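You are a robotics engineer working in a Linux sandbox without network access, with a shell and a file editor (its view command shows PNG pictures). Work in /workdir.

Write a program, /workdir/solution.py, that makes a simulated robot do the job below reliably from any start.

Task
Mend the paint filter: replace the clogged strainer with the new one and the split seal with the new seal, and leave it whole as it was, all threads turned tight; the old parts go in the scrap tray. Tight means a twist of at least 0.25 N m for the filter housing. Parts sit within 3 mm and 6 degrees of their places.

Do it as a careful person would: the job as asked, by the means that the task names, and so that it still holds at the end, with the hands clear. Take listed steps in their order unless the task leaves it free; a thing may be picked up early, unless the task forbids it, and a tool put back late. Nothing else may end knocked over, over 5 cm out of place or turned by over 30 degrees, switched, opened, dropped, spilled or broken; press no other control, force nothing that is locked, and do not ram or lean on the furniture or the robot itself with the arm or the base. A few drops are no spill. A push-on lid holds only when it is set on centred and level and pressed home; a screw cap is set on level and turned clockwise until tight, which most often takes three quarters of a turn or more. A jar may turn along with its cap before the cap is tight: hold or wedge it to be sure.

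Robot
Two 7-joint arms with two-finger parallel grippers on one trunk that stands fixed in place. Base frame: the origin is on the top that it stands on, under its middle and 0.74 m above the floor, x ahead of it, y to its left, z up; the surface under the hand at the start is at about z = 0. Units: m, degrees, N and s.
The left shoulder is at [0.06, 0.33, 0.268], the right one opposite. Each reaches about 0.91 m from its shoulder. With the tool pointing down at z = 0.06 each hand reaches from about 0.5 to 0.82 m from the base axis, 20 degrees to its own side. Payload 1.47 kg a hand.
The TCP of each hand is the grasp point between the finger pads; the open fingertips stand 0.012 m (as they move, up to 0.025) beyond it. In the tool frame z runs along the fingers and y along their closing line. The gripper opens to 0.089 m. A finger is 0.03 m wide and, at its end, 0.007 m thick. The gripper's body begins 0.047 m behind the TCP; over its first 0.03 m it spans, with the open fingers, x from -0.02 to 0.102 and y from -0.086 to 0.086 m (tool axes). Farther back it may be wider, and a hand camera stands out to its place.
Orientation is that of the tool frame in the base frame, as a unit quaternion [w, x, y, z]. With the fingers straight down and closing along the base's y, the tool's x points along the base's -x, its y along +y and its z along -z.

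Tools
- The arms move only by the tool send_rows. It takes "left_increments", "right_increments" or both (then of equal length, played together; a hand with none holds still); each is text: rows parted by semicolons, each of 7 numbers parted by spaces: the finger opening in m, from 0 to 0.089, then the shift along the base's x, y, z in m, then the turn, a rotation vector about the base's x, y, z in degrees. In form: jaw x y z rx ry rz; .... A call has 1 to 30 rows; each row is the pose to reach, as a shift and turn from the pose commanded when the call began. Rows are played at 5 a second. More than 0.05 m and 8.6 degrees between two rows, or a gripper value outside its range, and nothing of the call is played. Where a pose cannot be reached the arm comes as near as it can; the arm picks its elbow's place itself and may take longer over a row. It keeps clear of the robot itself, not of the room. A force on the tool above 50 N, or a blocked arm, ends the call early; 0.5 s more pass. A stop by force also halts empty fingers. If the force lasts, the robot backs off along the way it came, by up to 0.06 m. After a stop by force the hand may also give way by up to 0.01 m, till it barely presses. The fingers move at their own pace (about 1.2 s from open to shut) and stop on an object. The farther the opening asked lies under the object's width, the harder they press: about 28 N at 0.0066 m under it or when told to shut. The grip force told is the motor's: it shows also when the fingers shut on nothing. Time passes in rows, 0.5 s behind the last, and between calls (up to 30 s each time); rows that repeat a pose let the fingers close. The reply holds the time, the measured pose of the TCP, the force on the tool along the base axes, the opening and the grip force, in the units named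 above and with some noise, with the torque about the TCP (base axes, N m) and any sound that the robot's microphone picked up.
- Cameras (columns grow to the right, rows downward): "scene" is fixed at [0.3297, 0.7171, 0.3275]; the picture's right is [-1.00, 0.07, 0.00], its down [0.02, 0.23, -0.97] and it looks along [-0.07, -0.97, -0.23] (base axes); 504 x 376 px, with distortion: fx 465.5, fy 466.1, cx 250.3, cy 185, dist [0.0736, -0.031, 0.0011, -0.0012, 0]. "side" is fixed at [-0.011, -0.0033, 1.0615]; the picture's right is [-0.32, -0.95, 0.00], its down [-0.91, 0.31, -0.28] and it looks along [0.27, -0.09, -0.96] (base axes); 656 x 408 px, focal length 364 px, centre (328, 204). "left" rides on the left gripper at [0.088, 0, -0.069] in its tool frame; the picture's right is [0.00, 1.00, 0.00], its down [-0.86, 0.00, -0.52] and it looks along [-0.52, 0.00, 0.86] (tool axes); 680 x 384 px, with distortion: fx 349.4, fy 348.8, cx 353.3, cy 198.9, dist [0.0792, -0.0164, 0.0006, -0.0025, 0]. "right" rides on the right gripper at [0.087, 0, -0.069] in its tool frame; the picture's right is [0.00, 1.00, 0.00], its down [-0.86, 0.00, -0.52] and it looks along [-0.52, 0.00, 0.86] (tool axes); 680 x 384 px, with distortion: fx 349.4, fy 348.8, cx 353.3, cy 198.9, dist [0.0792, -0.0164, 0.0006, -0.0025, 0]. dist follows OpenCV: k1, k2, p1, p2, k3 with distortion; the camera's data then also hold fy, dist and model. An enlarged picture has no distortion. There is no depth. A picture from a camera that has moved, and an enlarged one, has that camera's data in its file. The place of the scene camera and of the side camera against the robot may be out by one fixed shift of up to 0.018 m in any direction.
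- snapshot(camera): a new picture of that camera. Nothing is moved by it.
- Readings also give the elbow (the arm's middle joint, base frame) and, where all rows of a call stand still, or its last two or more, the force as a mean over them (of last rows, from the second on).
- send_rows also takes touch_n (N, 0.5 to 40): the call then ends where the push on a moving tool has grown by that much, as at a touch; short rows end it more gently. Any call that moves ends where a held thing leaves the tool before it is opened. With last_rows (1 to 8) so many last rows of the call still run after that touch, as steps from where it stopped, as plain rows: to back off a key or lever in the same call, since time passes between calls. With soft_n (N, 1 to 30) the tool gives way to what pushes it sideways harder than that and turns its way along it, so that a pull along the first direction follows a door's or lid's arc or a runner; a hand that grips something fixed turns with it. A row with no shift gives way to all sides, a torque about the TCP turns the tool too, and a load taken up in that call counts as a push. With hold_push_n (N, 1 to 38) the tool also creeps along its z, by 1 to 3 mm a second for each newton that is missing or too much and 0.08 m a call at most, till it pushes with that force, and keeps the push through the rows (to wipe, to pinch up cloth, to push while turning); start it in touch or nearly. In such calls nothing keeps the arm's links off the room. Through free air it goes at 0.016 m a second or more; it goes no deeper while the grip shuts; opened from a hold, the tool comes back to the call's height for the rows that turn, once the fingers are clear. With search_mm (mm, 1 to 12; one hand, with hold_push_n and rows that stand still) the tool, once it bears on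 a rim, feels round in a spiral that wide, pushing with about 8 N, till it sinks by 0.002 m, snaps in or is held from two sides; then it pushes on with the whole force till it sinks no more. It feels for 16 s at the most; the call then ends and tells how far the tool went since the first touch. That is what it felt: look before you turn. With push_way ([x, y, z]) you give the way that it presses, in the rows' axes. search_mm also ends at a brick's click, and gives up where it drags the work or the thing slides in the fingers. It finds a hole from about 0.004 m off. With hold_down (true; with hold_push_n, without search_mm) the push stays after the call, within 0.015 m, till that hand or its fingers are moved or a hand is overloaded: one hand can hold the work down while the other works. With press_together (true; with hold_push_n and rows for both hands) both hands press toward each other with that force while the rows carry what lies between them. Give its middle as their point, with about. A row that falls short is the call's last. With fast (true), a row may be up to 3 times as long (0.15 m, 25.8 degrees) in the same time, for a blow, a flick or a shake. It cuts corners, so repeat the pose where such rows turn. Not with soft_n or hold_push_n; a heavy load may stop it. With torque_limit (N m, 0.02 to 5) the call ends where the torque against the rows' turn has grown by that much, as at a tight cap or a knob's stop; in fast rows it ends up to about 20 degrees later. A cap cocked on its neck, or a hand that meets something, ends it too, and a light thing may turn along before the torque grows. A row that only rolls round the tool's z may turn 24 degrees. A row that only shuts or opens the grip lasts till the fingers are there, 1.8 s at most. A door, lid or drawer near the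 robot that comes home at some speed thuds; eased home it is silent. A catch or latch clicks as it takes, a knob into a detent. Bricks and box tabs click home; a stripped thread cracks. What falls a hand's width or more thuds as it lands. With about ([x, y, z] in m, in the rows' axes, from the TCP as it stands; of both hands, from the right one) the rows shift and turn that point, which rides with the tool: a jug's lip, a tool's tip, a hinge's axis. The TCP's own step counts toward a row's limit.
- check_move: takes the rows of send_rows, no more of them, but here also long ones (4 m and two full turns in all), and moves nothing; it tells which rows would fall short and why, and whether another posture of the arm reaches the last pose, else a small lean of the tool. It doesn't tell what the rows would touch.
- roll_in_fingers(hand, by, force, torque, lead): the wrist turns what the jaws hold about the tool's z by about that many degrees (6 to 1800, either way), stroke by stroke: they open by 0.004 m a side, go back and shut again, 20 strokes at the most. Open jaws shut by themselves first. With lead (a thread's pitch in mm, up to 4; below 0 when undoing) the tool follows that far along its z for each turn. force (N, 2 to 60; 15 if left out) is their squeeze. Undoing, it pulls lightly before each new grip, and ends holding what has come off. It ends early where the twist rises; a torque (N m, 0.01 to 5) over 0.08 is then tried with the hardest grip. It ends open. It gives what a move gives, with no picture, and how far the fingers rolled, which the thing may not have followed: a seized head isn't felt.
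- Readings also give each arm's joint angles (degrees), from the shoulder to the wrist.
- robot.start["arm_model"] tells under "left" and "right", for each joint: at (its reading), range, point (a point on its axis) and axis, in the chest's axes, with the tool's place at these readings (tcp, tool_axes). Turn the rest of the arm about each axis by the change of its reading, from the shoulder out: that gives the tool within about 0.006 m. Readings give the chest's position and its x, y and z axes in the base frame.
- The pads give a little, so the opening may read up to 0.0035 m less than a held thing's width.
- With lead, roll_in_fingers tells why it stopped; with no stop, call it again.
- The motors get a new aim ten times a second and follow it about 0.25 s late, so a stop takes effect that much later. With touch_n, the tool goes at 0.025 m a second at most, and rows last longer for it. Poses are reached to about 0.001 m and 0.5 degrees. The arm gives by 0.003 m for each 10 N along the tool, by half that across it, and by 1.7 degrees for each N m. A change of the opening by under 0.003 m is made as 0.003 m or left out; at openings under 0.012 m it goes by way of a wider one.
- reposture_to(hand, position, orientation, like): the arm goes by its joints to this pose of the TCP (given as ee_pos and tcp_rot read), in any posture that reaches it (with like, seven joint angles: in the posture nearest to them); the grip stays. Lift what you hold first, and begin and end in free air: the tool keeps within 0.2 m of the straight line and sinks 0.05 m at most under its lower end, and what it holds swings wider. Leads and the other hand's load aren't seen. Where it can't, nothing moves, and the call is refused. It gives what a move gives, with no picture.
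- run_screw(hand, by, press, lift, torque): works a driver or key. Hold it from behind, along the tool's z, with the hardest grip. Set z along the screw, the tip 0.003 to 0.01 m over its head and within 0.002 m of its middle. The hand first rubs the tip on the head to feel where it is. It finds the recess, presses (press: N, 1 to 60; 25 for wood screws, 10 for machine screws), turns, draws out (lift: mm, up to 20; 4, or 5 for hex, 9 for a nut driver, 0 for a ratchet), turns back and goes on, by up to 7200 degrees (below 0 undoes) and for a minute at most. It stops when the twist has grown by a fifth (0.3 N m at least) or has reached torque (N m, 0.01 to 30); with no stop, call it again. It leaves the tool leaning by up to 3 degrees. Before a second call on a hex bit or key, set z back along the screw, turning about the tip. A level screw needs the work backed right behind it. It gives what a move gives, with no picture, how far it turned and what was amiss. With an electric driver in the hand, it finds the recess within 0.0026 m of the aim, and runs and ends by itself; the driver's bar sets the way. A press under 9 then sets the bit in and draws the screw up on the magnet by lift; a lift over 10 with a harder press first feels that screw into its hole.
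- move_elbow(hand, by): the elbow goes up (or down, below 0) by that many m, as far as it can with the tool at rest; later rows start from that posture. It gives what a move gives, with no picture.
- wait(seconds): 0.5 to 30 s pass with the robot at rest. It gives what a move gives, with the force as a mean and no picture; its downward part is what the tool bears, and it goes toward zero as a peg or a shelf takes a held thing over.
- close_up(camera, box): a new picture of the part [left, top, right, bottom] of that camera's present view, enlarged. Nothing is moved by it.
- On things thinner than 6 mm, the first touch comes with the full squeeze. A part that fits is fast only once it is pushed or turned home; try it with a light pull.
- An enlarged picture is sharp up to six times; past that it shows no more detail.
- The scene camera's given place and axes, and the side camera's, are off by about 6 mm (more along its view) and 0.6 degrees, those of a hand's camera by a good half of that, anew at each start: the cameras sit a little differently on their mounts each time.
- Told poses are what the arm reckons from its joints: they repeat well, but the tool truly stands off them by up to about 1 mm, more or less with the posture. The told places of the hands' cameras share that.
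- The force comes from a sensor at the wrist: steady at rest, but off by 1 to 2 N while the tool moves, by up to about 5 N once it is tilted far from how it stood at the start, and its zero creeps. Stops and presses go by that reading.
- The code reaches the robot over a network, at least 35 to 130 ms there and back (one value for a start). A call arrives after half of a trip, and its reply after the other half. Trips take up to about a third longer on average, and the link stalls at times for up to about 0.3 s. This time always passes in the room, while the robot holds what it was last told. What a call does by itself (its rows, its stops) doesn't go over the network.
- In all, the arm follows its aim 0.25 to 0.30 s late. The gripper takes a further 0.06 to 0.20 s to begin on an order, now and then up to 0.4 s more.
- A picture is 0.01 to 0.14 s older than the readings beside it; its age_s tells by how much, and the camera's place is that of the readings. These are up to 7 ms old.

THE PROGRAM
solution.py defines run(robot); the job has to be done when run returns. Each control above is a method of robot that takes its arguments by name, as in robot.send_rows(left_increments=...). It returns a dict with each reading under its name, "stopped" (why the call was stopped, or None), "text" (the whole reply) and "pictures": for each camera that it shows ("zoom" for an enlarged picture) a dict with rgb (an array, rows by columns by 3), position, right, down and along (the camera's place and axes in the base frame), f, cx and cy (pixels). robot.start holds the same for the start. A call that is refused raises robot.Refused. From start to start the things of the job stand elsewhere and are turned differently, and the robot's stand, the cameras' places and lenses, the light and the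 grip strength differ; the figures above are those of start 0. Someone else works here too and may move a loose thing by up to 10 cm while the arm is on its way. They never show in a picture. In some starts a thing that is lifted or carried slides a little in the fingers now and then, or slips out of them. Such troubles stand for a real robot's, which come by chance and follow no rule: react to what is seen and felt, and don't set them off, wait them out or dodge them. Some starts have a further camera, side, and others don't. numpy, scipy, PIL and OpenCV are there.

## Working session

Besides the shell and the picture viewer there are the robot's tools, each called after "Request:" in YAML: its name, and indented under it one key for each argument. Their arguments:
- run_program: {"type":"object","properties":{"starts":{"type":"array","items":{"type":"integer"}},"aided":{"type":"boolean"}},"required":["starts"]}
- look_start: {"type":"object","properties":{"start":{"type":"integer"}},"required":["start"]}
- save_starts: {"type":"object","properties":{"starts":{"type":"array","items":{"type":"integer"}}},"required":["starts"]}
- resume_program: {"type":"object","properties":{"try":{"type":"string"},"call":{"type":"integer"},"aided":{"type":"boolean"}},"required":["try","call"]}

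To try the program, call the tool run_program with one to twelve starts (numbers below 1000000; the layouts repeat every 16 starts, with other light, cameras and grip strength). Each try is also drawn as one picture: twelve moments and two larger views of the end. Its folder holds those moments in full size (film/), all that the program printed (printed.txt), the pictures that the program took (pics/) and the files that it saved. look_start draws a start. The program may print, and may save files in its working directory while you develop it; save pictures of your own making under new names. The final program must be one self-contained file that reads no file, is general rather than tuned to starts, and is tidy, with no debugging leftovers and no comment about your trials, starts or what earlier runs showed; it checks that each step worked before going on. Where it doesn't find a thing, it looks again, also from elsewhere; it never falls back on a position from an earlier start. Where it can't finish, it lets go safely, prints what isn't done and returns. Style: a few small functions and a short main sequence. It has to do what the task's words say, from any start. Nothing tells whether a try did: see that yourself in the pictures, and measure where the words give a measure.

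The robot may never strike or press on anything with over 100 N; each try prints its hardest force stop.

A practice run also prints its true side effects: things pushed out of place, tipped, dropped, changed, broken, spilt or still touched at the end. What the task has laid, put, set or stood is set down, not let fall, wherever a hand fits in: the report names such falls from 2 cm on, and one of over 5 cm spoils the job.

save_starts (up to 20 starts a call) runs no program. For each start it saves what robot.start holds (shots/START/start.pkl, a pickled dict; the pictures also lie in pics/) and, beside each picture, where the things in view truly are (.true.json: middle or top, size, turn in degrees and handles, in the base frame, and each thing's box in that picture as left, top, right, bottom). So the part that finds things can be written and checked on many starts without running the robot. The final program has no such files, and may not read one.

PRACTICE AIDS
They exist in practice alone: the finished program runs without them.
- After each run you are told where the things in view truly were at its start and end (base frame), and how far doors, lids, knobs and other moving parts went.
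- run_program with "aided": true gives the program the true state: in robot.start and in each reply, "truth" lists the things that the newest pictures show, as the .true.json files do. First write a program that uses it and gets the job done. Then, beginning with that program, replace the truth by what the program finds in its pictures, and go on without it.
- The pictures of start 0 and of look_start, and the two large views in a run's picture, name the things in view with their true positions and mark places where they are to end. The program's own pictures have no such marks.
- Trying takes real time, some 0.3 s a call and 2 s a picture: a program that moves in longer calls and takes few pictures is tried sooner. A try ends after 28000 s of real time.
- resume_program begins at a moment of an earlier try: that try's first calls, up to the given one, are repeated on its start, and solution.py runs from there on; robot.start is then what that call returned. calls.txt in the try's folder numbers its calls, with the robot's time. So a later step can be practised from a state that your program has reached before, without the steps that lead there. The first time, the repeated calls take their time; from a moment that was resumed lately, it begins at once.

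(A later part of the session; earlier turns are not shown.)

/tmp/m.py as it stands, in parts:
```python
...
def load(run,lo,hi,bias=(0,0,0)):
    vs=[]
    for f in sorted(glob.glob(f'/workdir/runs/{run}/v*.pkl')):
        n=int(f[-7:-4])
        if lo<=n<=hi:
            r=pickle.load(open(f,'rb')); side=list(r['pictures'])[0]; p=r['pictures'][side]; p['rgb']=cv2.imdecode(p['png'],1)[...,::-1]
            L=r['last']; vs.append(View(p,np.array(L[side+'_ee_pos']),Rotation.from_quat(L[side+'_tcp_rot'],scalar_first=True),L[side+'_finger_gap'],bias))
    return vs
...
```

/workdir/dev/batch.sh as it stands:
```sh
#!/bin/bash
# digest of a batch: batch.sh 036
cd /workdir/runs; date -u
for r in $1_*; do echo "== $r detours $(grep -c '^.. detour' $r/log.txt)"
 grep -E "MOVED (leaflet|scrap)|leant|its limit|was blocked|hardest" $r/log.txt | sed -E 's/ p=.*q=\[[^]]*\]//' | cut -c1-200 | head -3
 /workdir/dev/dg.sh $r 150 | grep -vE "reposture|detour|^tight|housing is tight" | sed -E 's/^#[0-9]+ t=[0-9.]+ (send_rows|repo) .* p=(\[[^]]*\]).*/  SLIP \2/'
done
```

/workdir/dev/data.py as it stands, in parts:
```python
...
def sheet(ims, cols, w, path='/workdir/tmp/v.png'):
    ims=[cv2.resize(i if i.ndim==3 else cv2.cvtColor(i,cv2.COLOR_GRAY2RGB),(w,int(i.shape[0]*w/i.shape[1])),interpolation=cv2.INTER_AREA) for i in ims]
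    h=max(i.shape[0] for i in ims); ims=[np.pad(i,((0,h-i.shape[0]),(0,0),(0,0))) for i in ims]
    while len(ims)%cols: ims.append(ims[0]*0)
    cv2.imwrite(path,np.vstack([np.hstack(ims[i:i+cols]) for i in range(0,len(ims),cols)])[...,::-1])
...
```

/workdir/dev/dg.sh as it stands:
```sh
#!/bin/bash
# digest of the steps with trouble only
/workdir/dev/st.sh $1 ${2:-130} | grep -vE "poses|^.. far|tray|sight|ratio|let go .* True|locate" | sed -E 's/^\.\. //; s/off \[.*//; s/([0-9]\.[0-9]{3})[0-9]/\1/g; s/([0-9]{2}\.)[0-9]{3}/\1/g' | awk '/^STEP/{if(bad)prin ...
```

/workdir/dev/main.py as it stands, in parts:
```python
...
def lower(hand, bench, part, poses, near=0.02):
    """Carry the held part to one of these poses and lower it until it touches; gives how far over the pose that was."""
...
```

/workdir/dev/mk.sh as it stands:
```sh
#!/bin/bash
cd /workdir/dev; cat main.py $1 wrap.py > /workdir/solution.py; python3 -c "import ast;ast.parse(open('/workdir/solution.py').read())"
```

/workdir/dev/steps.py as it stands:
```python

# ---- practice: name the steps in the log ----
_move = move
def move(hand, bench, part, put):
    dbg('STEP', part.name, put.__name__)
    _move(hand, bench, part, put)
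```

```bash
cd /workdir; cp solution.py dev/final_v2.py; ls runs/058_start1023; head -c 1500 runs/058_start1023/calls.txt; echo; for r in runs/058_*; do echo "$r left-tool:$(grep -ci 'left the tool' $r/calls.txt) thud:$(grep -ci 'thud' $r/calls.txt) snaps:$(grep -c snapshot $r/calls.txt) refused:$(grep -ci refus $r/calls.txt)"; done
```

```text
calls.txt
film
film.png
pics
printed.txt
solution.py
1 1.6 s send_rows
2 2.8 s reposture_to
3 5.0 s send_rows
4 7.2 s reposture_to
5 8.3 s reposture_to
6 9.4 s wait
7 9.5 s snapshot
8 11.9 s reposture_to
9 12.9 s wait
10 13.0 s snapshot
11 15.4 s reposture_to
12 16.5 s wait
13 16.6 s snapshot
14 18.9 s reposture_to
15 20.0 s wait
16 20.1 s snapshot
17 22.4 s reposture_to
18 23.5 s wait
19 23.6 s snapshot
20 24.7 s reposture_to
21 25.8 s wait
22 25.9 s snapshot
23 28.2 s reposture_to
24 29.3 s wait
25 29.4 s snapshot
26 31.8 s reposture_to
27 32.9 s wait
28 32.9 s snapshot
29 35.3 s reposture_to
30 36.4 s wait
31 36.5 s snapshot
32 38.8 s reposture_to
33 39.9 s wait
34 40.0 s snapshot
35 52.2 s reposture_to
36 54.4 s reposture_to
37 55.5 s wait
38 55.6 s snapshot
39 58.4 s reposture_to
40 59.5 s wait
41 59.5 s snapshot
42 61.6 s reposture_to
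43 62.7 s wait
44 62.8 s snapshot
45 64.8 s reposture_to
46 65.9 s wait
47 66.0 s snapshot
48 68.0 s reposture_to
49 69.1 s wait
50 69.2 s snapshot
51 71.2 s reposture_to
52 72.3 s wait
53 72.4 s snapshot
54 74.3 s reposture_to
55 75.4 s wait
56 75.5 s snapshot
57 77.5 s reposture_to
58 78.6 s wait
59 78.7 s snapshot
60 80.7 s reposture_to
61 81.8 s wait
62 81.9 s snapshot
63 83.9 s reposture_to
64 85.0 s wait
65 85.1 s snapshot
66 87.1 s reposture_to
67 88.2 s wait
68 88.3 s snapshot
69 90.3 s reposture_to
70 91.4 s wait
71 91.5 s snapshot
72 99.0 s reposture_to
73 100.1 s send_rows
74 103.5 s send_rows
75 105.1 s send_rows
76 106.9 s send_rows
77 108.2 s send_rows
78 109.2 s send_rows
79 1
runs/058_start1013 left-tool:0 thud:0 snaps:49 refused:0
runs/058_start1014 left-tool:0 thud:0 snaps:43 refused:0
runs/058_start1015 left-tool:0 thud:0 snaps:43 refused:0
runs/058_start1016 left-tool:0 thud:0 snaps:43 refused:0
runs/058_start1017 left-tool:0 thud:0 snaps:43 refused:0
runs/058_start1018 left-tool:0 thud:0 snaps:43 refused:0
runs/058_start1019 left-tool:0 thud:0 snaps:43 refused:0
runs/058_start1020 left-tool:0 thud:0 snaps:55 refused:0
runs/058_start1021 left-tool:0 thud:0 snaps:43 refused:0
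runs/058_start1022 left-tool:0 thud:0 snaps:52 refused:0
runs/058_start1023 left-tool:0 thud:0 snaps:73 refused:0
runs/058_start1024 left-tool:0 thud:0 snaps:43 refused:0
```

View /workdir/runs/058_start1023/film.png

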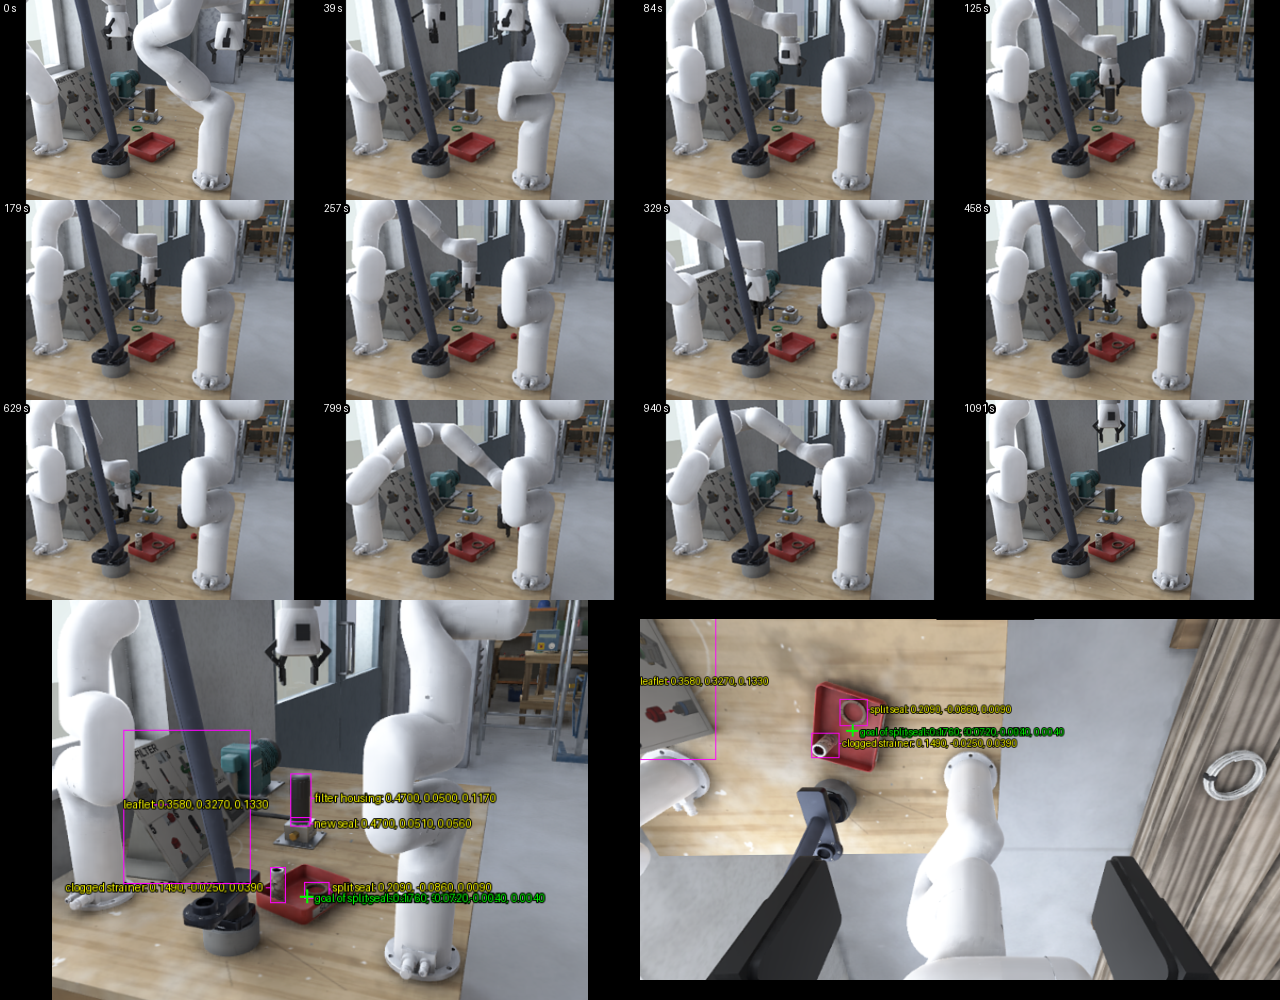

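```bash
cd /workdir; cat > /tmp/s.py <<'E'
import sys,glob,cv2,numpy as np,json,os
def groups(r):
    t={int(l.split()[0]):float(l.split()[1]) for l in open(r+'/calls.txt') if l.split() and l.split()[0].isdigit()}
    ns=sorted(int(os.path.basename(f)[:3]) for f in glob.glob(r+'/pics/*_left.png')); ns=[n for n in ns if n>75]
    gs=[]
    for n in ns:
        if gs and n-gs[-1][-1]<=3: gs[-1].append(n)
        else: gs.append([n])
    return gs,t
for r in sys.argv[1:]:
    gs,t=groups('runs/'+r); out=[]
    for g in gs:
        P=np.mean([json.load(open(f'runs/{r}/pics/{n:03d}_left.json'))['position'] for n in g],0)
        out.append(f'{g[0]}x{len(g)}@{t[g[0]]:.0f}s{np.round(P,2).tolist()}')
    print(r,' '.join(out))
E
python3 /tmp/s.py 058_start1014 058_start1013 058_start1020 058_start1022 058_start1023
```

```text
058_start1014 76x2@100s[0.32, -0.23, 0.32] 83x1@113s[0.27, -0.13, 0.32] 184x2@366s[0.2, 0.11, 0.29] 191x1@384s[0.07, 0.12, 0.29] 232x3@468s[0.17, 0.12, 0.29] 242x2@484s[0.22, -0.17, 0.29] 249x1@505s[0.1, -0.14, 0.29] 274x3@573s[0.3, 0.28, 0.29] 305x3@645s[0.3, -0.08, 0.29] 339x3@728s[0.34, 0.19, 0.29] 367x3@841s[0.24, -0.07, 0.29]
058_start1013 76x2@99s[0.44, 0.12, 0.32] 83x1@112s[0.34, 0.17, 0.32] 185x3@365s[0.42, 0.42, 0.29] 238x3@460s[0.42, 0.42, 0.29] 251x3@486s[0.28, 0.21, 0.29] 272x2@541s[0.22, 0.17, 0.29] 279x4@557s[0.31, 0.23, 0.29] 310x2@637s[0.17, -0.2, 0.29] 317x1@660s[0.26, -0.11, 0.29] 336x3@703s[0.47, 0.2, 0.29] 369x1@780s[0.17, -0.06, 0.29] 373x2@793s[0.3, -0.07, 0.29] 395x3@894s[0.2, 0.05, 0.29]
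058_start1020 77x2@100s[0.38, -0.18, 0.32] 84x1@112s[0.31, -0.08, 0.32] 194x1@378s[0.23, 0.11, 0.29] 198x2@387s[0.15, 0.01, 0.29] 241x3@477s[0.18, 0.05, 0.29] 251x2@498s[0.28, -0.07, 0.29] 258x1@521s[0.34, 0.04, 0.29] 281x3@584s[0.3, 0.07, 0.29] 312x3@656s[0.37, -0.15, 0.29] 344x3@701s[0.3, 0.33, 0.29] 363x6@744s[0.3, 0.33, 0.29] 383x6@785s[0.33, 0.27, 0.29] 425x3@937s[0.3, 0.19, 0.29]
058_start1022 77x1@101s[0.56, 0.13, 0.32] 81x1@111s[0.48, 0.13, 0.32] 183x2@346s[0.22, -0.04, 0.29] 190x1@374s[0.09, -0.02, 0.29] 195x3@385s[0.32, 0.03, 0.29] 205x3@397s[0.4, 0.11, 0.29] 236x2@488s[0.22, -0.05, 0.29] 243x1@496s[0.1, -0.02, 0.29] 278x3@580s[0.18, -0.04, 0.29] 289x3@608s[0.56, 0.12, 0.29] 318x3@683s[0.36, 0.07, 0.29] 343x3@740s[0.33, -0.17, 0.29] 372x3@808s[0.46, -0.13, 0.29] 397x3@922s[0.36, -0.05, 0.29]Traceback (most recent call last):
  File "/tmp/s.py", line 14, in <module>
    out.append(f'{g[0]}x{len(g)}@{t[g[0]]:.0f}s{np.round(P,2).tolist()}')
                                  ~^^^^^^
KeyError: 489
```

```bash
cd /workdir; sed -i 's/t\[g\[0\]\]:.0f/t.get(g[0],0):.0f/' /tmp/s.py; python3 /tmp/s.py 058_start1023; cat > /tmp/sheet.py <<'E'
import sys,cv2,numpy as np
ims=[]
for a in sys.argv[1:]:
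    r,n=a.split(':'); im=cv2.resize(cv2.imread(f'/workdir/runs/{r}/pics/{int(n):03d}_left.png'),(425,240),interpolation=cv2.INTER_AREA)
    cv2.putText(im,r[-4:]+':'+n,(4,18),0,0.6,(0,255,255),2); ims.append(im)
while len(ims)%3: ims.append(np.zeros_like(ims[0]))
cv2.imwrite('/workdir/tmp/sheet.png',np.vstack([np.hstack(ims[i:i+3]) for i in range(0,len(ims),3)]))
E
python3 /tmp/sheet.py 058_start1013:254 058_start1013:275 058_start1013:285 058_start1020:347 058_start1020:369 058_start1020:389 058_start1022:186 058_start1022:198 058_start1022:208
```

```text
058_start1023 77x2@108s[0.54, 0.08, 0.32] 84x1@120s[0.43, 0.13, 0.32] 187x3@383s[0.18, -0.07, 0.29] 230x3@476s[0.17, -0.08, 0.29] 240x1@497s[0.26, 0.04, 0.29] 244x2@516s[0.38, 0.08, 0.29] 268x3@562s[0.2, 0.09, 0.29] 293x3@596s[0.44, 0.1, 0.29] 315x1@641s[0.36, 0.11, 0.29] 319x5@655s[0.46, 0.1, 0.29] 335x2@686s[0.38, 0.18, 0.29] 342x4@694s[0.37, 0.07, 0.29] 378x6@795s[0.38, -0.07, 0.29] 416x3@859s[0.34, -0.21, 0.29] 435x6@913s[0.34, -0.21, 0.29] 455x6@960s[0.42, -0.23, 0.29] 489x3@0s[0.44, -0.13, 0.29]
```

View /workdir/tmp/sheet.png

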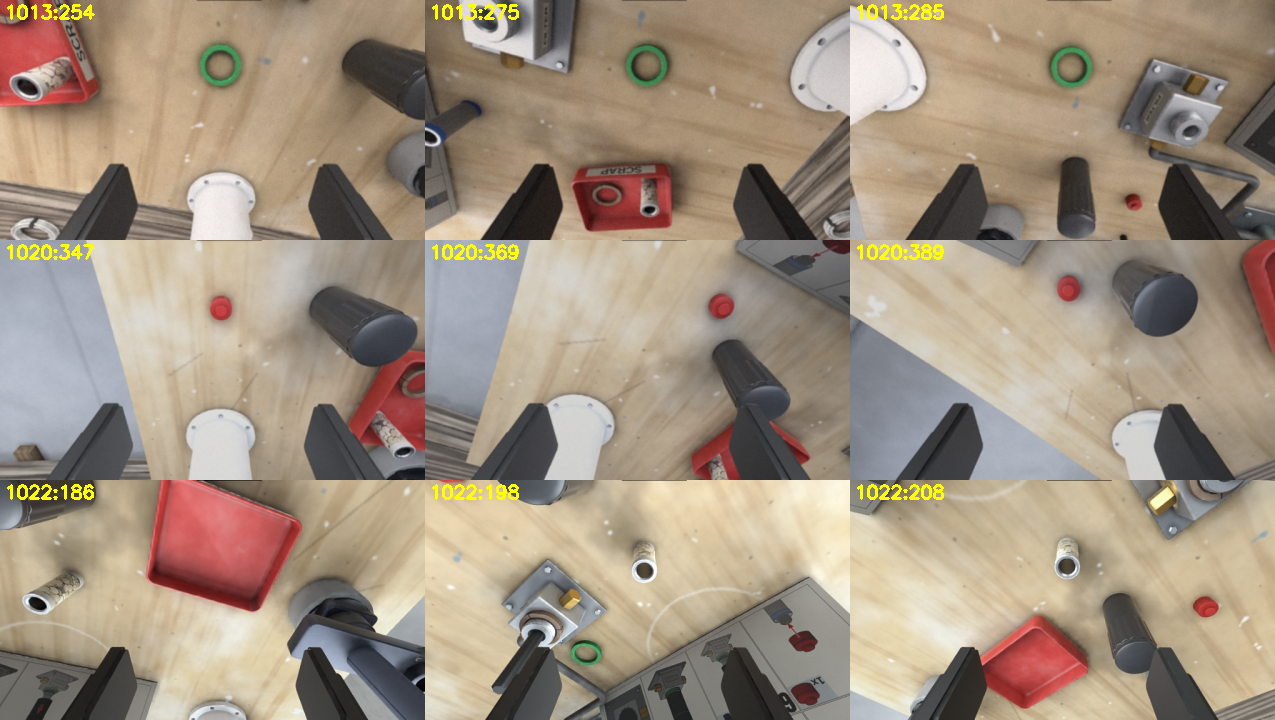

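```bash
cd /workdir; python3 /tmp/sheet.py 058_start1023:296 058_start1023:322 058_start1023:345 058_start1023:384 058_start1023:419 058_start1023:441 058_start1023:461 058_start1023:492; for a in "1013 258 275" "1020 350 363" "1022 160 186" "1023 299 316" "1023 422 436"; do set -- $a; echo "$1: $(awk -v a=$2 -v b=$3 '$1>=a&&$1<=b{printf "%s:%s:%s ",$1,$2,substr($4,1,4)}' runs/058_start$1/calls.txt)"; done; tail -3 runs/058_start1023/calls.txt
```

```text
1013: 258:515.9:send 259:517.3:send 260:519.8:send 261:522.0:send 262:524.4:send 263:526.8:send 264:527.9:repo 265:530.1:repo 266:531.1:wait 267:531.2:snap 268:535.2:repo 269:536.2:wait 270:536.3:snap 271:539.5:repo 272:540.6:wait 273:540.6:snap 274:542.1:repo 275:543.2:send 
1020: 350:712.7:repo 351:713.6:repo 352:715.1:send 353:721.3:send 354:724.1:send 355:725.8:send 356:727.6:send 357:731.6:send 358:735.8:send 359:737.5:repo 360:738.6:repo 361:740.4:repo 362:741.6:repo 363:744.3:repo 
1022: 160:303.9:repo 161:305.0:wait 162:305.1:snap 163:307.1:repo 164:308.2:wait 165:308.2:snap 166:310.3:repo 167:311.3:wait 168:311.4:snap 169:313.5:repo 170:314.5:wait 171:314.6:snap 172:316.6:repo 173:317.7:wait 174:317.7:snap 175:319.8:repo 176:320.8:wait 177:320.9:snap 178:334.0:repo 179:335.0:send 180:341.2:send 181:342.5:send 182:344.3:send 183:346.1:send 184:350.1:send 185:354.4:send 186:360.2:repo 
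1023: 299:602.6:wait 300:602.6:snap 301:604.6:repo 302:605.7:wait 303:605.8:snap 304:607.8:repo 305:608.9:wait 306:609.0:snap 307:616.3:repo 308:618.0:repo 309:619.6:send 310:625.9:send 311:628.5:send 312:630.1:send 313:631.9:send 314:635.8:send 315:640.9:send 316:643.0:repo 
1023: 422:877.3:send 423:880.1:send 424:881.9:send 425:883.7:send 426:887.8:send 427:892.1:send 428:895.5:repo 429:898.5:send 430:903.1:send 431:904.7:send 432:907.1:send 433:908.9:send 434:911.3:send 435:913.3:repo 436:914.4:wait 
484 1069.7 s send_rows
485 1084.5 s roll_in_fingers
486 1090.9 s send_rows
```

View /workdir/tmp/sheet.png

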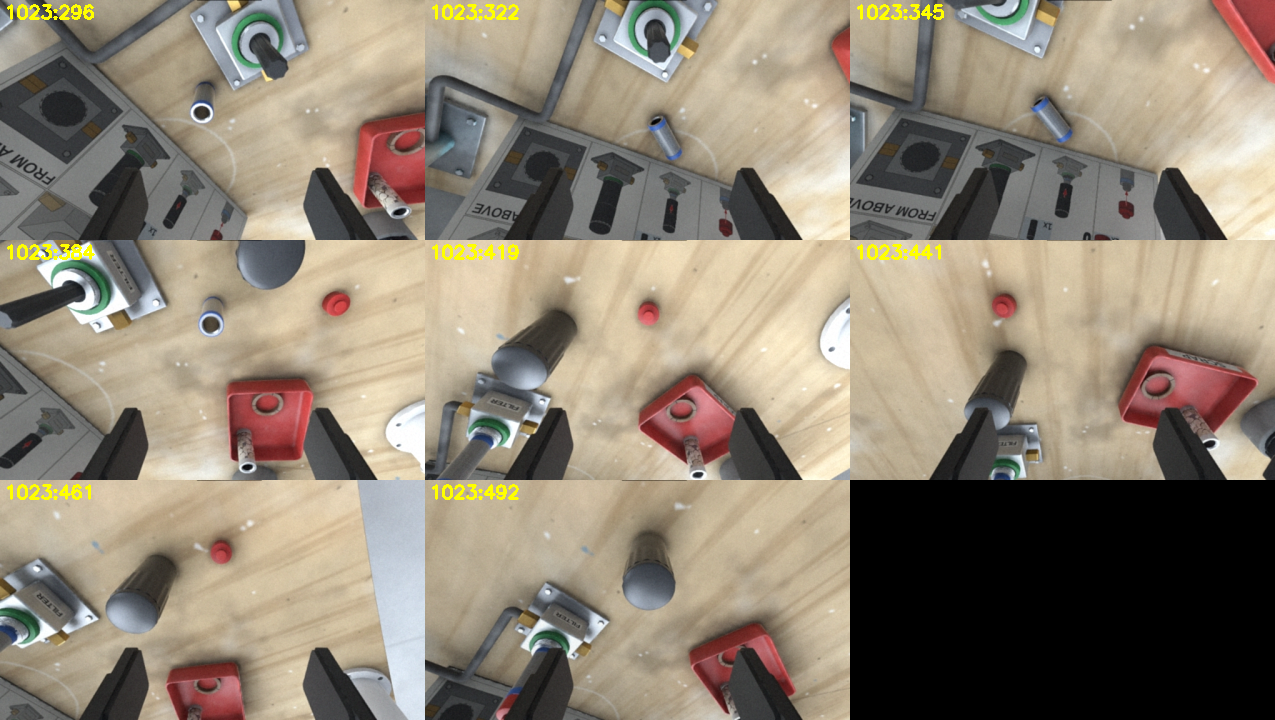

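```bash
cd /workdir; dev/mk.sh steps.py
```

```text
(no output)
```

Request:
run_program:
  starts: [1013,1020,1022,1023]
  aided: true

```text
start 1013: the program ran to its end; ended at 844 s after 366 calls; force stops 0; side effects: none; picture: runs/059_start1013/film.png
truly, at the start (base frame, m): new seal middle [0.282, 0.211, 0.005], turned -27.0 degrees; new strainer middle [0.528, 0.148, 0.035], turned -92.0 degrees; filter housing middle [0.375, 0.092, 0.117], turned -135.0 degrees; split seal middle [0.375, 0.092, 0.056], turned -135.0 degrees; scrap tray top [0.424, 0.398, 0.004], turned -25.0 degrees; scrap tray middle [0.424, 0.398, 0.018], turned -25.0 degrees; leaflet middle [0.645, 0.071, 0.133], turned -134.0 degrees
truly, at the end (base frame, m): new seal middle [0.375, 0.092, 0.056], turned -46.0 degrees; new strainer middle [0.375, 0.092, 0.106], turned -8.0 degrees; filter housing middle [0.375, 0.092, 0.117], turned -28.0 degrees; clogged strainer middle [0.369, 0.381, 0.039], turned 144.0 degrees; split seal middle [0.453, 0.383, 0.009], turned 10.0 degrees; scrap tray top [0.424, 0.398, 0.004], turned -25.0 degrees; leaflet middle [0.645, 0.071, 0.133], turned -134.0 degrees
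The housing is tight: its twist rose to 0.5 N m after 1070 degrees.

start 1020: the program ran to its end; ended at 889 s after 402 calls; force stops 0; side effects: none; picture: runs/059_start1020/film.png
truly, at the start (base frame, m): new seal middle [0.33, -0.036, 0.005], turned -1.0 degrees; new strainer middle [0.37, -0.148, 0.035], turned -133.0 degrees; filter housing middle [0.3, -0.17, 0.117], turned -90.0 degrees; split seal middle [0.3, -0.17, 0.056], turned -90.0 degrees; scrap tray top [0.154, 0.035, 0.004], turned -7.0 degrees; leaflet middle [0.517, 0.075, 0.133], turned -86.0 degrees
truly, at the end (base frame, m): new seal middle [0.299, -0.17, 0.056], turned -7.0 degrees; new strainer middle [0.299, -0.169, 0.106], turned -140.0 degrees; filter housing middle [0.3, -0.17, 0.117], turned 13.0 degrees; clogged strainer middle [0.113, 0.074, 0.039], turned -90.0 degrees; split seal middle [0.188, 0.032, 0.009], turned 68.0 degrees; scrap tray top [0.154, 0.035, 0.004], turned -7.0 degrees
The housing is tight: its twist rose to 0.5 N m after 1081 degrees.

start 1022: the program ran to its end; ended at 810 s after 346 calls; force stops 0; side effects: none; picture: runs/059_start1022/film.png
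truly, at the start (base frame, m): new seal middle [0.556, 0.144, 0.005], turned -56.0 degrees; new strainer middle [0.335, -0.177, 0.035], turned -99.0 degrees; filter housing middle [0.52, 0.05, 0.117], turned 0.0 degrees; split seal middle [0.52, 0.05, 0.056], turned 0.0 degrees; scrap tray top [0.18, -0.04, 0.004], turned 0.0 degrees; leaflet middle [0.421, 0.341, 0.133], turned -1.0 degrees
truly, at the end (base frame, m): new seal middle [0.52, 0.05, 0.056], turned 43.0 degrees; new strainer middle [0.52, 0.051, 0.106], turned -179.0 degrees; filter housing middle [0.52, 0.05, 0.117], turned 89.0 degrees; clogged strainer middle [0.134, -0.003, 0.039], turned -86.0 degrees; split seal middle [0.215, -0.042, 0.009], turned 74.0 degrees; scrap tray top [0.18, -0.04, 0.004], turned 0.0 degrees
The housing is tight: its twist rose to 0.5 N m after 1070 degrees.

start 1023: the program ran to its end; ended at 847 s after 350 calls; force stops 0; side effects: none; picture: runs/059_start1023/film.png
truly, at the start (base frame, m): new seal middle [0.339, 0.068, 0.005], turned 24.0 degrees; new strainer middle [0.434, 0.14, 0.035], turned -127.0 degrees; filter housing middle [0.47, 0.05, 0.117], turned 0.0 degrees; split seal middle [0.47, 0.05, 0.056], turned 0.0 degrees; scrap tray top [0.176, -0.072, 0.004], turned -18.0 degrees; leaflet middle [0.358, 0.327, 0.133], turned 5.0 degrees
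truly, at the end (base frame, m): new seal middle [0.469, 0.05, 0.056], turned 53.0 degrees; new strainer middle [0.469, 0.049, 0.106], turned 107.0 degrees; filter housing middle [0.47, 0.05, 0.117], turned 109.0 degrees; clogged strainer middle [0.149, -0.024, 0.039], turned -92.0 degrees; split seal middle [0.209, -0.085, 0.009], turned 75.0 degrees; scrap tray top [0.176, -0.072, 0.004], turned -18.0 degrees; leaflet middle [0.358, 0.327, 0.133], turned 5.0 degrees
The housing is tight: its twist rose to 0.5 N m after 1201 degrees.
```

```bash
cd /workdir; cp dev/final_v2.py solution.py; dev/batch.sh 059; grep -h MOVED runs/059_*/log.txt
```

```text
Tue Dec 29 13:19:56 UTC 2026
== 059_start1013 detours 20
== 059_start1020 detours 25
STEP new strainer insert G
  SLIP [0.370, -0.148, 0.134]
near new strainer 0.359 [ 0.371 -0.147 0.035 ] 0.0 0.0 T[0.37, -0.148, 0.035]t0 G
== 059_start1022 detours 2
== 059_start1023 detours 1
>> MOVED new seal [0.282, 0.211, 0.204] -> [0.375, 0.093, 0.204] yaw -27.0->-46.0
>> MOVED new strainer [0.528, 0.148, 0.235] -> [0.475, 0.19, 0.235] yaw -92.0->-89.0
>> MOVED new seal [0.33, -0.035, 0.205] -> [0.3, -0.169, 0.204] yaw -1.0->-7.0
>> MOVED new strainer [0.371, -0.148, 0.235] -> [0.3, -0.169, 0.235] yaw -132.0->-140.0
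>> MOVED new seal [0.556, 0.144, 0.204] -> [0.569, 0.115, 0.203] yaw -56.0->-58.0
>> MOVED new strainer [0.335, -0.175, 0.235] -> [0.52, 0.051, 0.235] yaw -99.0->-178.0
>> MOVED new seal [0.339, 0.068, 0.204] -> [0.468, 0.05, 0.204] yaw 24.0->53.0
>> MOVED new strainer [0.435, 0.14, 0.234] -> [0.421, 0.105, 0.235] yaw -127.0->-131.0
```

```bash
cd /workdir; for a in "1013 238 266" "1020 318 344" "1022 140 162" "1023 270 296" "1023 384 408"; do set -- $a; echo "$1: $(awk -v a=$2 -v b=$3 '$1>=a&&$1<=b{printf "%s:%s+%.1f ",$1,substr($4,1,4),$2-p} {p=$2}' runs/058_start$1/calls.txt)"; done
```

```text
1013: 238:snap+0.1 239:repo+2.0 240:wait+1.0 241:snap+0.1 242:repo+2.0 243:wait+1.1 244:snap+0.0 245:repo+2.1 246:wait+1.0 247:snap+0.1 248:repo+7.0 249:send+1.0 250:send+6.3 251:send+2.8 252:send+1.6 253:send+1.8 254:send+4.1 255:send+4.2 256:repo+6.7 257:send+5.5 258:send+5.6 259:send+1.4 260:send+2.5 261:send+2.2 262:send+2.4 263:send+2.4 264:repo+1.1 265:repo+2.2 266:wait+1.0 
1020: 318:snap+0.1 319:repo+2.0 320:wait+1.0 321:snap+0.1 322:repo+2.0 323:wait+1.0 324:snap+0.1 325:repo+2.0 326:wait+1.1 327:snap+0.0 328:repo+2.0 329:wait+1.1 330:snap+0.0 331:send+12.4 332:repo+1.8 333:wait+1.0 334:snap+0.1 335:repo+2.8 336:wait+1.1 337:snap+0.0 338:repo+2.0 339:wait+1.1 340:snap+0.0 341:repo+2.0 342:wait+1.1 343:snap+0.0 344:repo+2.0 
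1022: 140:repo+2.7 141:repo+1.4 142:send+6.4 143:send+2.3 144:send+1.7 145:send+2.4 146:send+1.8 147:send+2.0 148:send+2.6 149:repo+1.7 150:wait+1.0 151:snap+0.1 152:repo+3.2 153:wait+1.0 154:snap+0.1 155:repo+3.2 156:wait+1.1 157:snap+0.0 158:send+2.2 159:send+2.0 160:repo+1.4 161:wait+1.1 162:snap+0.1 
1023: 270:repo+1.0 271:wait+1.1 272:snap+0.1 273:repo+2.0 274:wait+1.1 275:snap+0.1 276:repo+2.0 277:wait+1.1 278:snap+0.1 279:repo+2.0 280:wait+1.1 281:snap+0.1 282:repo+2.0 283:wait+1.1 284:snap+0.1 285:repo+2.0 286:wait+1.1 287:snap+0.1 288:send+7.5 289:repo+1.8 290:wait+1.1 291:snap+0.1 292:repo+2.2 293:wait+1.0 294:snap+0.1 295:repo+2.1 296:wait+1.1 
1023: 384:wait+1.1 385:snap+0.1 386:repo+2.0 387:wait+1.1 388:snap+0.1 389:repo+2.1 390:wait+1.0 391:snap+0.1 392:repo+2.1 393:wait+1.1 394:snap+0.0 395:repo+2.1 396:wait+1.1 397:snap+0.1 398:repo+2.0 399:wait+1.1 400:snap+0.1 401:send+19.1 402:repo+1.3 403:wait+1.1 404:snap+0.1 405:repo+2.0 406:wait+1.1 407:snap+0.1 408:repo+2.0 
```

```bash
cd /workdir; for a in "1020 300 318" "1022 130 141" "1023 254 270" "1023 368 384"; do set -- $a; echo "$1: $(awk -v a=$2 -v b=$3 '$1>=a&&$1<=b{printf "%s:%s+%.1f ",$1,substr($4,1,4),$2-p} {p=$2}' runs/058_start$1/calls.txt)"; done; cat > solution.py <<'E'
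def run(robot):
    s = robot.start
    print(s["stopped"], s["left_ee_pos"], s["left_finger_gap"], s["left_grip_force"], [l for l in s["text"].split("\n") if "sound" in l.lower() or "thud" in l.lower()])
E
```

```text
1020: 300:snap+0.1 301:repo+3.2 302:wait+1.0 303:snap+0.1 304:repo+3.2 305:send+1.0 306:send+6.2 307:send+2.7 308:send+1.8 309:send+1.8 310:send+1.8 311:send+4.8 312:send+1.9 313:repo+1.0 314:wait+1.1 315:snap+0.0 316:repo+2.1 317:wait+1.0 318:snap+0.1 
1022: 130:send+1.0 131:send+4.1 132:send+1.8 133:send+1.8 134:send+3.4 135:repo+7.0 136:repo+1.2 137:send+6.3 138:send+2.4 139:send+4.5 140:repo+2.7 141:repo+1.4 
1023: 254:snap+0.1 255:repo+3.2 256:wait+1.1 257:snap+0.1 258:repo+2.4 259:repo+1.0 260:send+1.0 261:send+6.3 262:send+1.2 263:send+1.6 264:send+1.8 265:send+4.0 266:send+3.3 267:send+1.8 268:send+2.5 269:repo+1.7 270:repo+1.0 
1023: 368:repo+4.0 369:wait+1.1 370:snap+0.0 371:repo+3.2 372:wait+1.1 373:snap+0.1 374:repo+2.2 375:send+1.0 376:send+6.2 377:send+2.8 378:send+1.8 379:send+2.0 380:send+1.8 381:send+4.8 382:send+1.8 383:repo+1.4 384:wait+1.1 
```

Request:
resume_program:
  try: "058_start1023"
  call: 266

```text
start 1023: the program ran to its end; ended at 558 s after 0 calls; force stops 0; side effects: none; picture: runs/060_start1023/film.png
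truly, at the start (base frame, m): new seal middle [0.339, 0.068, 0.005], turned 24.0 degrees; new strainer middle [0.434, 0.14, 0.035], turned -127.0 degrees; filter housing middle [0.47, 0.05, 0.117], turned 0.0 degrees; split seal middle [0.47, 0.05, 0.056], turned 0.0 degrees; scrap tray top [0.176, -0.072, 0.004], turned -18.0 degrees; leaflet middle [0.358, 0.327, 0.133], turned 5.0 degrees
truly, at the end (base frame, m): filter core middle [0.47, 0.051, 0.104], turned -10.0 degrees; new seal middle [0.47, 0.051, 0.056], turned 53.0 degrees; new strainer middle [0.368, 0.182, 0.015], turned -124.0 degrees; filter retainer middle [0.34, -0.21, 0.011], turned -108.0 degrees; filter housing middle [0.44, -0.131, 0.057], turned -34.0 degrees; clogged strainer middle [0.149, -0.025, 0.039], turned -112.0 degrees; split seal middle [0.209, -0.086, 0.009], turned 74.0 degrees; scrap tray top [0.176, -0.072, 0.004], turned -18.0 degrees; leaflet middle [0.358, 0.327, 0.133], turned 5.0 degrees; scrap tray middle [0.176, -0.072, 0.018], turned -18.0 degrees
stopped in row 15 (left hand): the held thing left the tool; the commanded pose is now the measured one [0.4344, 0.1395, 0.2342] 0.0 20.5 ['heard: thud']
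```

Request:
resume_program:
  try: "058_start1013"
  call: 258

```text
start 1013: the program ran to its end; ended at 516 s after 0 calls; force stops 0; side effects: pf seal is still touched; picture: runs/061_start1013/film.png
truly, at the start (base frame, m): new seal middle [0.282, 0.211, 0.005], turned -27.0 degrees; new strainer middle [0.528, 0.148, 0.035], turned -92.0 degrees; filter housing middle [0.375, 0.092, 0.117], turned -135.0 degrees; split seal middle [0.375, 0.092, 0.056], turned -135.0 degrees; scrap tray top [0.424, 0.398, 0.004], turned -25.0 degrees; scrap tray middle [0.424, 0.398, 0.018], turned -25.0 degrees; leaflet middle [0.645, 0.071, 0.133], turned -134.0 degrees
truly, at the end (base frame, m): filter core middle [0.201, -0.171, 0.048], turned -168.0 degrees; new seal middle [0.374, 0.092, 0.056], turned 68.0 degrees; new strainer middle [0.528, 0.148, 0.035], turned -92.0 degrees; filter retainer middle [0.26, -0.07, 0.011], turned 85.0 degrees; filter housing middle [0.2, 0.05, 0.057], turned -54.0 degrees; clogged strainer middle [0.369, 0.383, 0.039], turned 143.0 degrees; split seal middle [0.454, 0.381, 0.009], turned 10.0 degrees; scrap tray top [0.424, 0.398, 0.004], turned -25.0 degrees; leaflet middle [0.645, 0.071, 0.133], turned -134.0 degrees; scrap tray middle [0.424, 0.398, 0.018], turned -25.0 degrees
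stopped in row 25 (left hand): the force on the tool changed by as much as was asked; the commanded pose now lies on the row's line, as far along as the tool got [0.3744, 0.092, 0.0756] 0.0516 27.7 []
```

Request:
resume_program:
  try: "058_start1022"
  call: 138

```text
start 1022: the program ran to its end; ended at 259 s after 0 calls; force stops 0; side effects: pf old mesh is still touched; picture: runs/062_start1022/film.png
truly, at the start (base frame, m): new seal middle [0.556, 0.144, 0.005], turned -56.0 degrees; new strainer middle [0.335, -0.177, 0.035], turned -99.0 degrees; filter housing middle [0.52, 0.05, 0.117], turned 0.0 degrees; split seal middle [0.52, 0.05, 0.056], turned 0.0 degrees; scrap tray top [0.18, -0.04, 0.004], turned 0.0 degrees; leaflet middle [0.421, 0.341, 0.133], turned -1.0 degrees
truly, at the end (base frame, m): filter core middle [0.519, 0.05, 0.104], turned -1.0 degrees; new seal middle [0.556, 0.144, 0.005], turned -56.0 degrees; new strainer middle [0.335, -0.177, 0.035], turned -99.0 degrees; filter retainer middle [0.459, -0.13, 0.011], turned -18.0 degrees; filter housing middle [0.359, -0.05, 0.057], turned 51.0 degrees; clogged strainer middle [0.134, -0.002, 0.039], turned -93.0 degrees; split seal middle [0.52, 0.05, 0.056], turned 0.0 degrees; scrap tray top [0.18, -0.04, 0.004], turned 0.0 degrees; scrap tray middle [0.18, -0.04, 0.018], turned 0.0 degrees; leaflet middle [0.421, 0.341, 0.133], turned -1.0 degrees
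stopped in row 9 (left hand): the force on the tool changed by as much as was asked; the commanded pose now lies on the row's line, as far along as the tool got [0.1349, -0.0023, 0.091] 0.0256 28.0 []
```

Request:
resume_program:
  try: "058_start1020"
  call: 309

```text
start 1020: the program ran to its end; ended at 647 s after 0 calls; force stops 0; side effects: none; picture: runs/063_start1020/film.png
truly, at the start (base frame, m): new seal middle [0.33, -0.036, 0.005], turned -1.0 degrees; new strainer middle [0.37, -0.148, 0.035], turned -133.0 degrees; filter housing middle [0.3, -0.17, 0.117], turned -90.0 degrees; split seal middle [0.3, -0.17, 0.056], turned -90.0 degrees; scrap tray top [0.154, 0.035, 0.004], turned -7.0 degrees; leaflet middle [0.517, 0.075, 0.133], turned -86.0 degrees
truly, at the end (base frame, m): filter core middle [0.301, -0.169, 0.104], turned -88.0 degrees; new seal middle [0.3, -0.17, 0.056], turned -42.0 degrees; new strainer middle [0.301, -0.169, 0.106], turned 170.0 degrees; filter housing middle [0.3, 0.19, 0.057], turned 12.0 degrees; clogged strainer middle [0.113, 0.073, 0.039], turned -5.0 degrees; split seal middle [0.187, 0.035, 0.009], turned 78.0 degrees; scrap tray top [0.154, 0.035, 0.004], turned -7.0 degrees; scrap tray middle [0.154, 0.035, 0.018], turned -7.0 degrees; leaflet middle [0.517, 0.075, 0.133], turned -86.0 degrees
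None [0.3015, 0.3298, 0.0264] 0.0 22.5 []
```

```bash
cd /workdir; cp solution.py dev/peek.py; cp dev/final_v2.py solution.py
```

```text
(no output)
```

```bash
cd /workdir; cmp solution.py runs/058_start1013/solution.py && echo same; awk '$1>=208&&$1<=232{printf "%s:%s+%.1f ",$1,substr($4,1,4),$2-p} {p=$2}' runs/058_start1013/calls.txt
```

```text
same
208:repo+1.5 209:repo+1.2 210:repo+1.1 211:wait+1.0 212:snap+0.1 213:repo+3.2 214:wait+1.0 215:snap+0.1 216:repo+3.2 217:wait+1.0 218:snap+0.1 219:repo+1.8 220:send+1.0 221:send+6.3 222:send+3.0 223:send+1.6 224:send+1.8 225:send+4.1 226:send+2.4 227:send+2.2 228:send+2.2 229:send+1.8 230:repo+1.5 231:wait+1.0 232:snap+0.1 
```

```bash
cd /workdir; cp dev/peek.py solution.py
```

```text
(no output)
```

Request:
resume_program:
  try: "058_start1013"
  call: 226

```text
start 1013: the program ran to its end; ended at 445 s after 0 calls; force stops 0; side effects: none; picture: runs/064_start1013/film.png
truly, at the start (base frame, m): new seal middle [0.282, 0.211, 0.005], turned -27.0 degrees; new strainer middle [0.528, 0.148, 0.035], turned -92.0 degrees; filter housing middle [0.375, 0.092, 0.117], turned -135.0 degrees; split seal middle [0.375, 0.092, 0.056], turned -135.0 degrees; scrap tray top [0.424, 0.398, 0.004], turned -25.0 degrees; scrap tray middle [0.424, 0.398, 0.018], turned -25.0 degrees; leaflet middle [0.645, 0.071, 0.133], turned -134.0 degrees
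truly, at the end (base frame, m): filter core middle [0.201, -0.171, 0.048], turned -168.0 degrees; new seal middle [0.279, 0.209, 0.005], turned -3.0 degrees; new strainer middle [0.528, 0.148, 0.035], turned -92.0 degrees; filter retainer middle [0.26, -0.07, 0.011], turned 85.0 degrees; filter housing middle [0.2, 0.05, 0.057], turned -54.0 degrees; clogged strainer middle [0.369, 0.383, 0.039], turned 143.0 degrees; split seal middle [0.454, 0.381, 0.009], turned 10.0 degrees; scrap tray top [0.424, 0.398, 0.004], turned -25.0 degrees; scrap tray middle [0.424, 0.398, 0.018], turned -25.0 degrees; leaflet middle [0.645, 0.071, 0.133], turned -134.0 degrees
stopped in row 10 (left hand): the held thing left the tool; the commanded pose is now the measured one [0.2823, 0.2118, 0.1519] 0.026 1.6 ['heard: thud']
```

```bash
cd /workdir; cp dev/final_v2.py solution.py; cmp solution.py runs/058_start1013/solution.py && echo restored
```

```text
restored
```

Request:
run_program:
  starts: [1025,1026,1027,1028]

```text
start 1025: the program ran to its end; ended at 833 s after 358 calls; force stops 0; side effects: none; picture: runs/065_start1025/film.png
truly, at the start (base frame, m): new seal middle [0.585, -0.059, 0.005], turned 26.0 degrees; new strainer middle [0.349, 0.003, 0.035], turned -29.0 degrees; filter housing middle [0.57, 0.05, 0.117], turned 0.0 degrees; split seal middle [0.57, 0.05, 0.056], turned 0.0 degrees; scrap tray top [0.23, -0.04, 0.004], turned 0.0 degrees; scrap tray middle [0.23, -0.04, 0.018], turned 0.0 degrees; leaflet middle [0.721, 0.194, 0.235], turned -36.0 degrees
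truly, at the end (base frame, m): new seal middle [0.571, 0.051, 0.056], turned -16.0 degrees; new strainer middle [0.57, 0.051, 0.106], turned 170.0 degrees; filter retainer middle [0.571, 0.051, 0.152], turned 120.0 degrees; filter housing middle [0.57, 0.05, 0.117], turned -130.0 degrees; clogged strainer middle [0.185, -0.007, 0.039], turned -60.0 degrees; split seal middle [0.265, -0.041, 0.009], turned 97.0 degrees; scrap tray top [0.23, -0.04, 0.004], turned 0.0 degrees; leaflet middle [0.721, 0.194, 0.235], turned -36.0 degrees
The housing is tight: its twist rose to 0.5 N m after 1081 degrees.

start 1026: the program ran to its end; ended at 1044 s after 434 calls; force stops 0; side effects: none; picture: runs/065_start1026/film.png
truly, at the start (base frame, m): new seal middle [0.456, 0.296, 0.005], turned 96.0 degrees; new strainer middle [0.476, 0.183, 0.035], turned -28.0 degrees; filter housing middle [0.375, 0.092, 0.117], turned -135.0 degrees; split seal middle [0.375, 0.092, 0.056], turned -135.0 degrees; scrap tray top [0.552, 0.396, 0.004], turned -135.0 degrees
truly, at the end (base frame, m): new seal middle [0.375, 0.092, 0.056], turned -112.0 degrees; new strainer middle [0.375, 0.093, 0.106], turned 174.0 degrees; filter housing middle [0.375, 0.092, 0.117], turned -43.0 degrees; clogged strainer middle [0.566, 0.452, 0.039], turned -101.0 degrees; split seal middle [0.528, 0.369, 0.009], turned -173.0 degrees; scrap tray top [0.552, 0.396, 0.004], turned -135.0 degrees
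The housing is tight: its twist rose to 0.5 N m after 1200 degrees.

start 1027: the program ran to its end; ended at 851 s after 366 calls; force stops 0; side effects: none; picture: runs/065_start1027/film.png
truly, at the start (base frame, m): new seal middle [0.283, -0.075, 0.005], turned -53.0 degrees; new strainer middle [0.157, -0.093, 0.035], turned -43.0 degrees; filter housing middle [0.25, -0.22, 0.117], turned -90.0 degrees; split seal middle [0.25, -0.22, 0.056], turned -90.0 degrees; scrap tray top [0.16, 0.12, 0.004], turned -90.0 degrees; leaflet middle [0.496, -0.028, 0.133], turned -89.0 degrees; scrap tray middle [0.16, 0.12, 0.018], turned -90.0 degrees
truly, at the end (base frame, m): new seal middle [0.249, -0.22, 0.056], turned 8.0 degrees; new strainer middle [0.249, -0.22, 0.106], turned 83.0 degrees; filter housing middle [0.25, -0.22, 0.117], turned 72.0 degrees; clogged strainer middle [0.196, 0.164, 0.039], turned -71.0 degrees; split seal middle [0.157, 0.087, 0.009], turned 22.0 degrees; scrap tray top [0.16, 0.12, 0.004], turned -90.0 degrees
The housing is tight: its twist rose to 0.5 N m after 1070 degrees.

start 1028: the program ran to its end; ended at 829 s after 364 calls; force stops 0; side effects: none; picture: runs/065_start1028/film.png
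truly, at the start (base frame, m): new seal middle [0.514, 0.173, 0.005], turned 148.0 degrees; new strainer middle [0.415, 0.195, 0.035], turned 124.0 degrees; filter housing middle [0.375, 0.092, 0.117], turned -135.0 degrees; split seal middle [0.375, 0.092, 0.056], turned -135.0 degrees; scrap tray top [0.38, 0.379, 0.004], turned -35.0 degrees; leaflet middle [0.715, 0.08, 0.133], turned -120.0 degrees; scrap tray middle [0.38, 0.379, 0.018], turned -35.0 degrees
truly, at the end (base frame, m): new seal middle [0.376, 0.091, 0.056], turned 90.0 degrees; new strainer middle [0.374, 0.092, 0.106], turned 168.0 degrees; filter retainer middle [0.373, 0.091, 0.152], turned -51.0 degrees; filter housing middle [0.375, 0.092, 0.117], turned -72.0 degrees; clogged strainer middle [0.323, 0.377, 0.039], turned 54.0 degrees; split seal middle [0.408, 0.359, 0.009], turned 27.0 degrees; scrap tray top [0.38, 0.379, 0.004], turned -35.0 degrees
The housing is tight: its twist rose to 0.5 N m after 1079 degrees.
```

```bash
cd /workdir; for r in runs/065_*; do echo "$r snaps:$(grep -c snapshot $r/calls.txt)"; done; python3 /tmp/s.py $(cd runs; ls -d 065_*); cmp solution.py dev/final_v2.py && echo final
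```

```text
runs/065_start1025 snaps:43
runs/065_start1026 snaps:58
runs/065_start1027 snaps:43
runs/065_start1028 snaps:43
065_start1025 76x1@101s[0.66, 0.05, 0.32] 80x2@109s[0.57, 0.13, 0.32] 186x1@370s[0.28, 0.03, 0.29] 190x2@380s[0.21, -0.07, 0.29] 230x3@462s[0.23, -0.04, 0.29] 240x2@487s[0.58, -0.1, 0.29] 247x1@523s[0.6, 0.03, 0.29] 268x3@570s[0.44, -0.11, 0.29] 295x3@636s[0.35, 0.01, 0.29] 324x3@701s[0.4, 0.13, 0.29] 353x3@800s[0.49, 0.22, 0.29]
065_start1026 77x1@102s[0.32, 0.03, 0.32] 81x1@110s[0.29, 0.1, 0.32] 185x3@356s[0.53, 0.39, 0.29] 198x4@397s[0.3, -0.07, 0.29] 211x2@417s[0.19, -0.06, 0.29] 240x2@505s[0.56, 0.35, 0.29] 247x1@514s[0.48, 0.45, 0.29] 282x2@596s[0.56, 0.35, 0.29] 289x1@610s[0.48, 0.45, 0.29] 293x3@620s[0.46, 0.3, 0.29] 322x3@680s[0.26, -0.07, 0.29] 342x5@734s[0.27, -0.08, 0.29] 358x1@777s[0.19, -0.02, 0.29] 378x1@825s[0.41, 0.13, 0.29] 382x2@830s[0.51, 0.21, 0.29] 407x3@889s[0.2, 0.05, 0.29] 432x3@1023s[0.3, 0.25, 0.29]
065_start1027 76x2@101s[0.32, -0.23, 0.32] 83x1@114s[0.26, -0.13, 0.32] 187x1@375s[0.07, 0.12, 0.29] 191x2@385s[0.2, 0.11, 0.29] 235x2@485s[0.13, 0.07, 0.29] 242x1@498s[0.21, 0.18, 0.29] 246x3@511s[0.27, -0.08, 0.29] 276x3@588s[0.3, 0.13, 0.29] 303x3@651s[0.15, -0.09, 0.29] 332x3@716s[0.27, 0.03, 0.29] 362x3@826s[0.32, 0.25, 0.29]
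065_start1028 76x2@106s[0.44, 0.12, 0.32] 83x1@117s[0.34, 0.17, 0.32] 184x1@365s[0.32, 0.47, 0.29] 188x2@379s[0.41, 0.38, 0.29] 236x3@481s[0.38, 0.41, 0.29] 250x3@510s[0.49, 0.19, 0.29] 278x3@572s[0.2, 0.13, 0.29] 303x3@629s[0.42, 0.16, 0.29] 334x3@704s[0.27, 0.2, 0.29] 362x3@807s[0.22, -0.01, 0.29]
final
```

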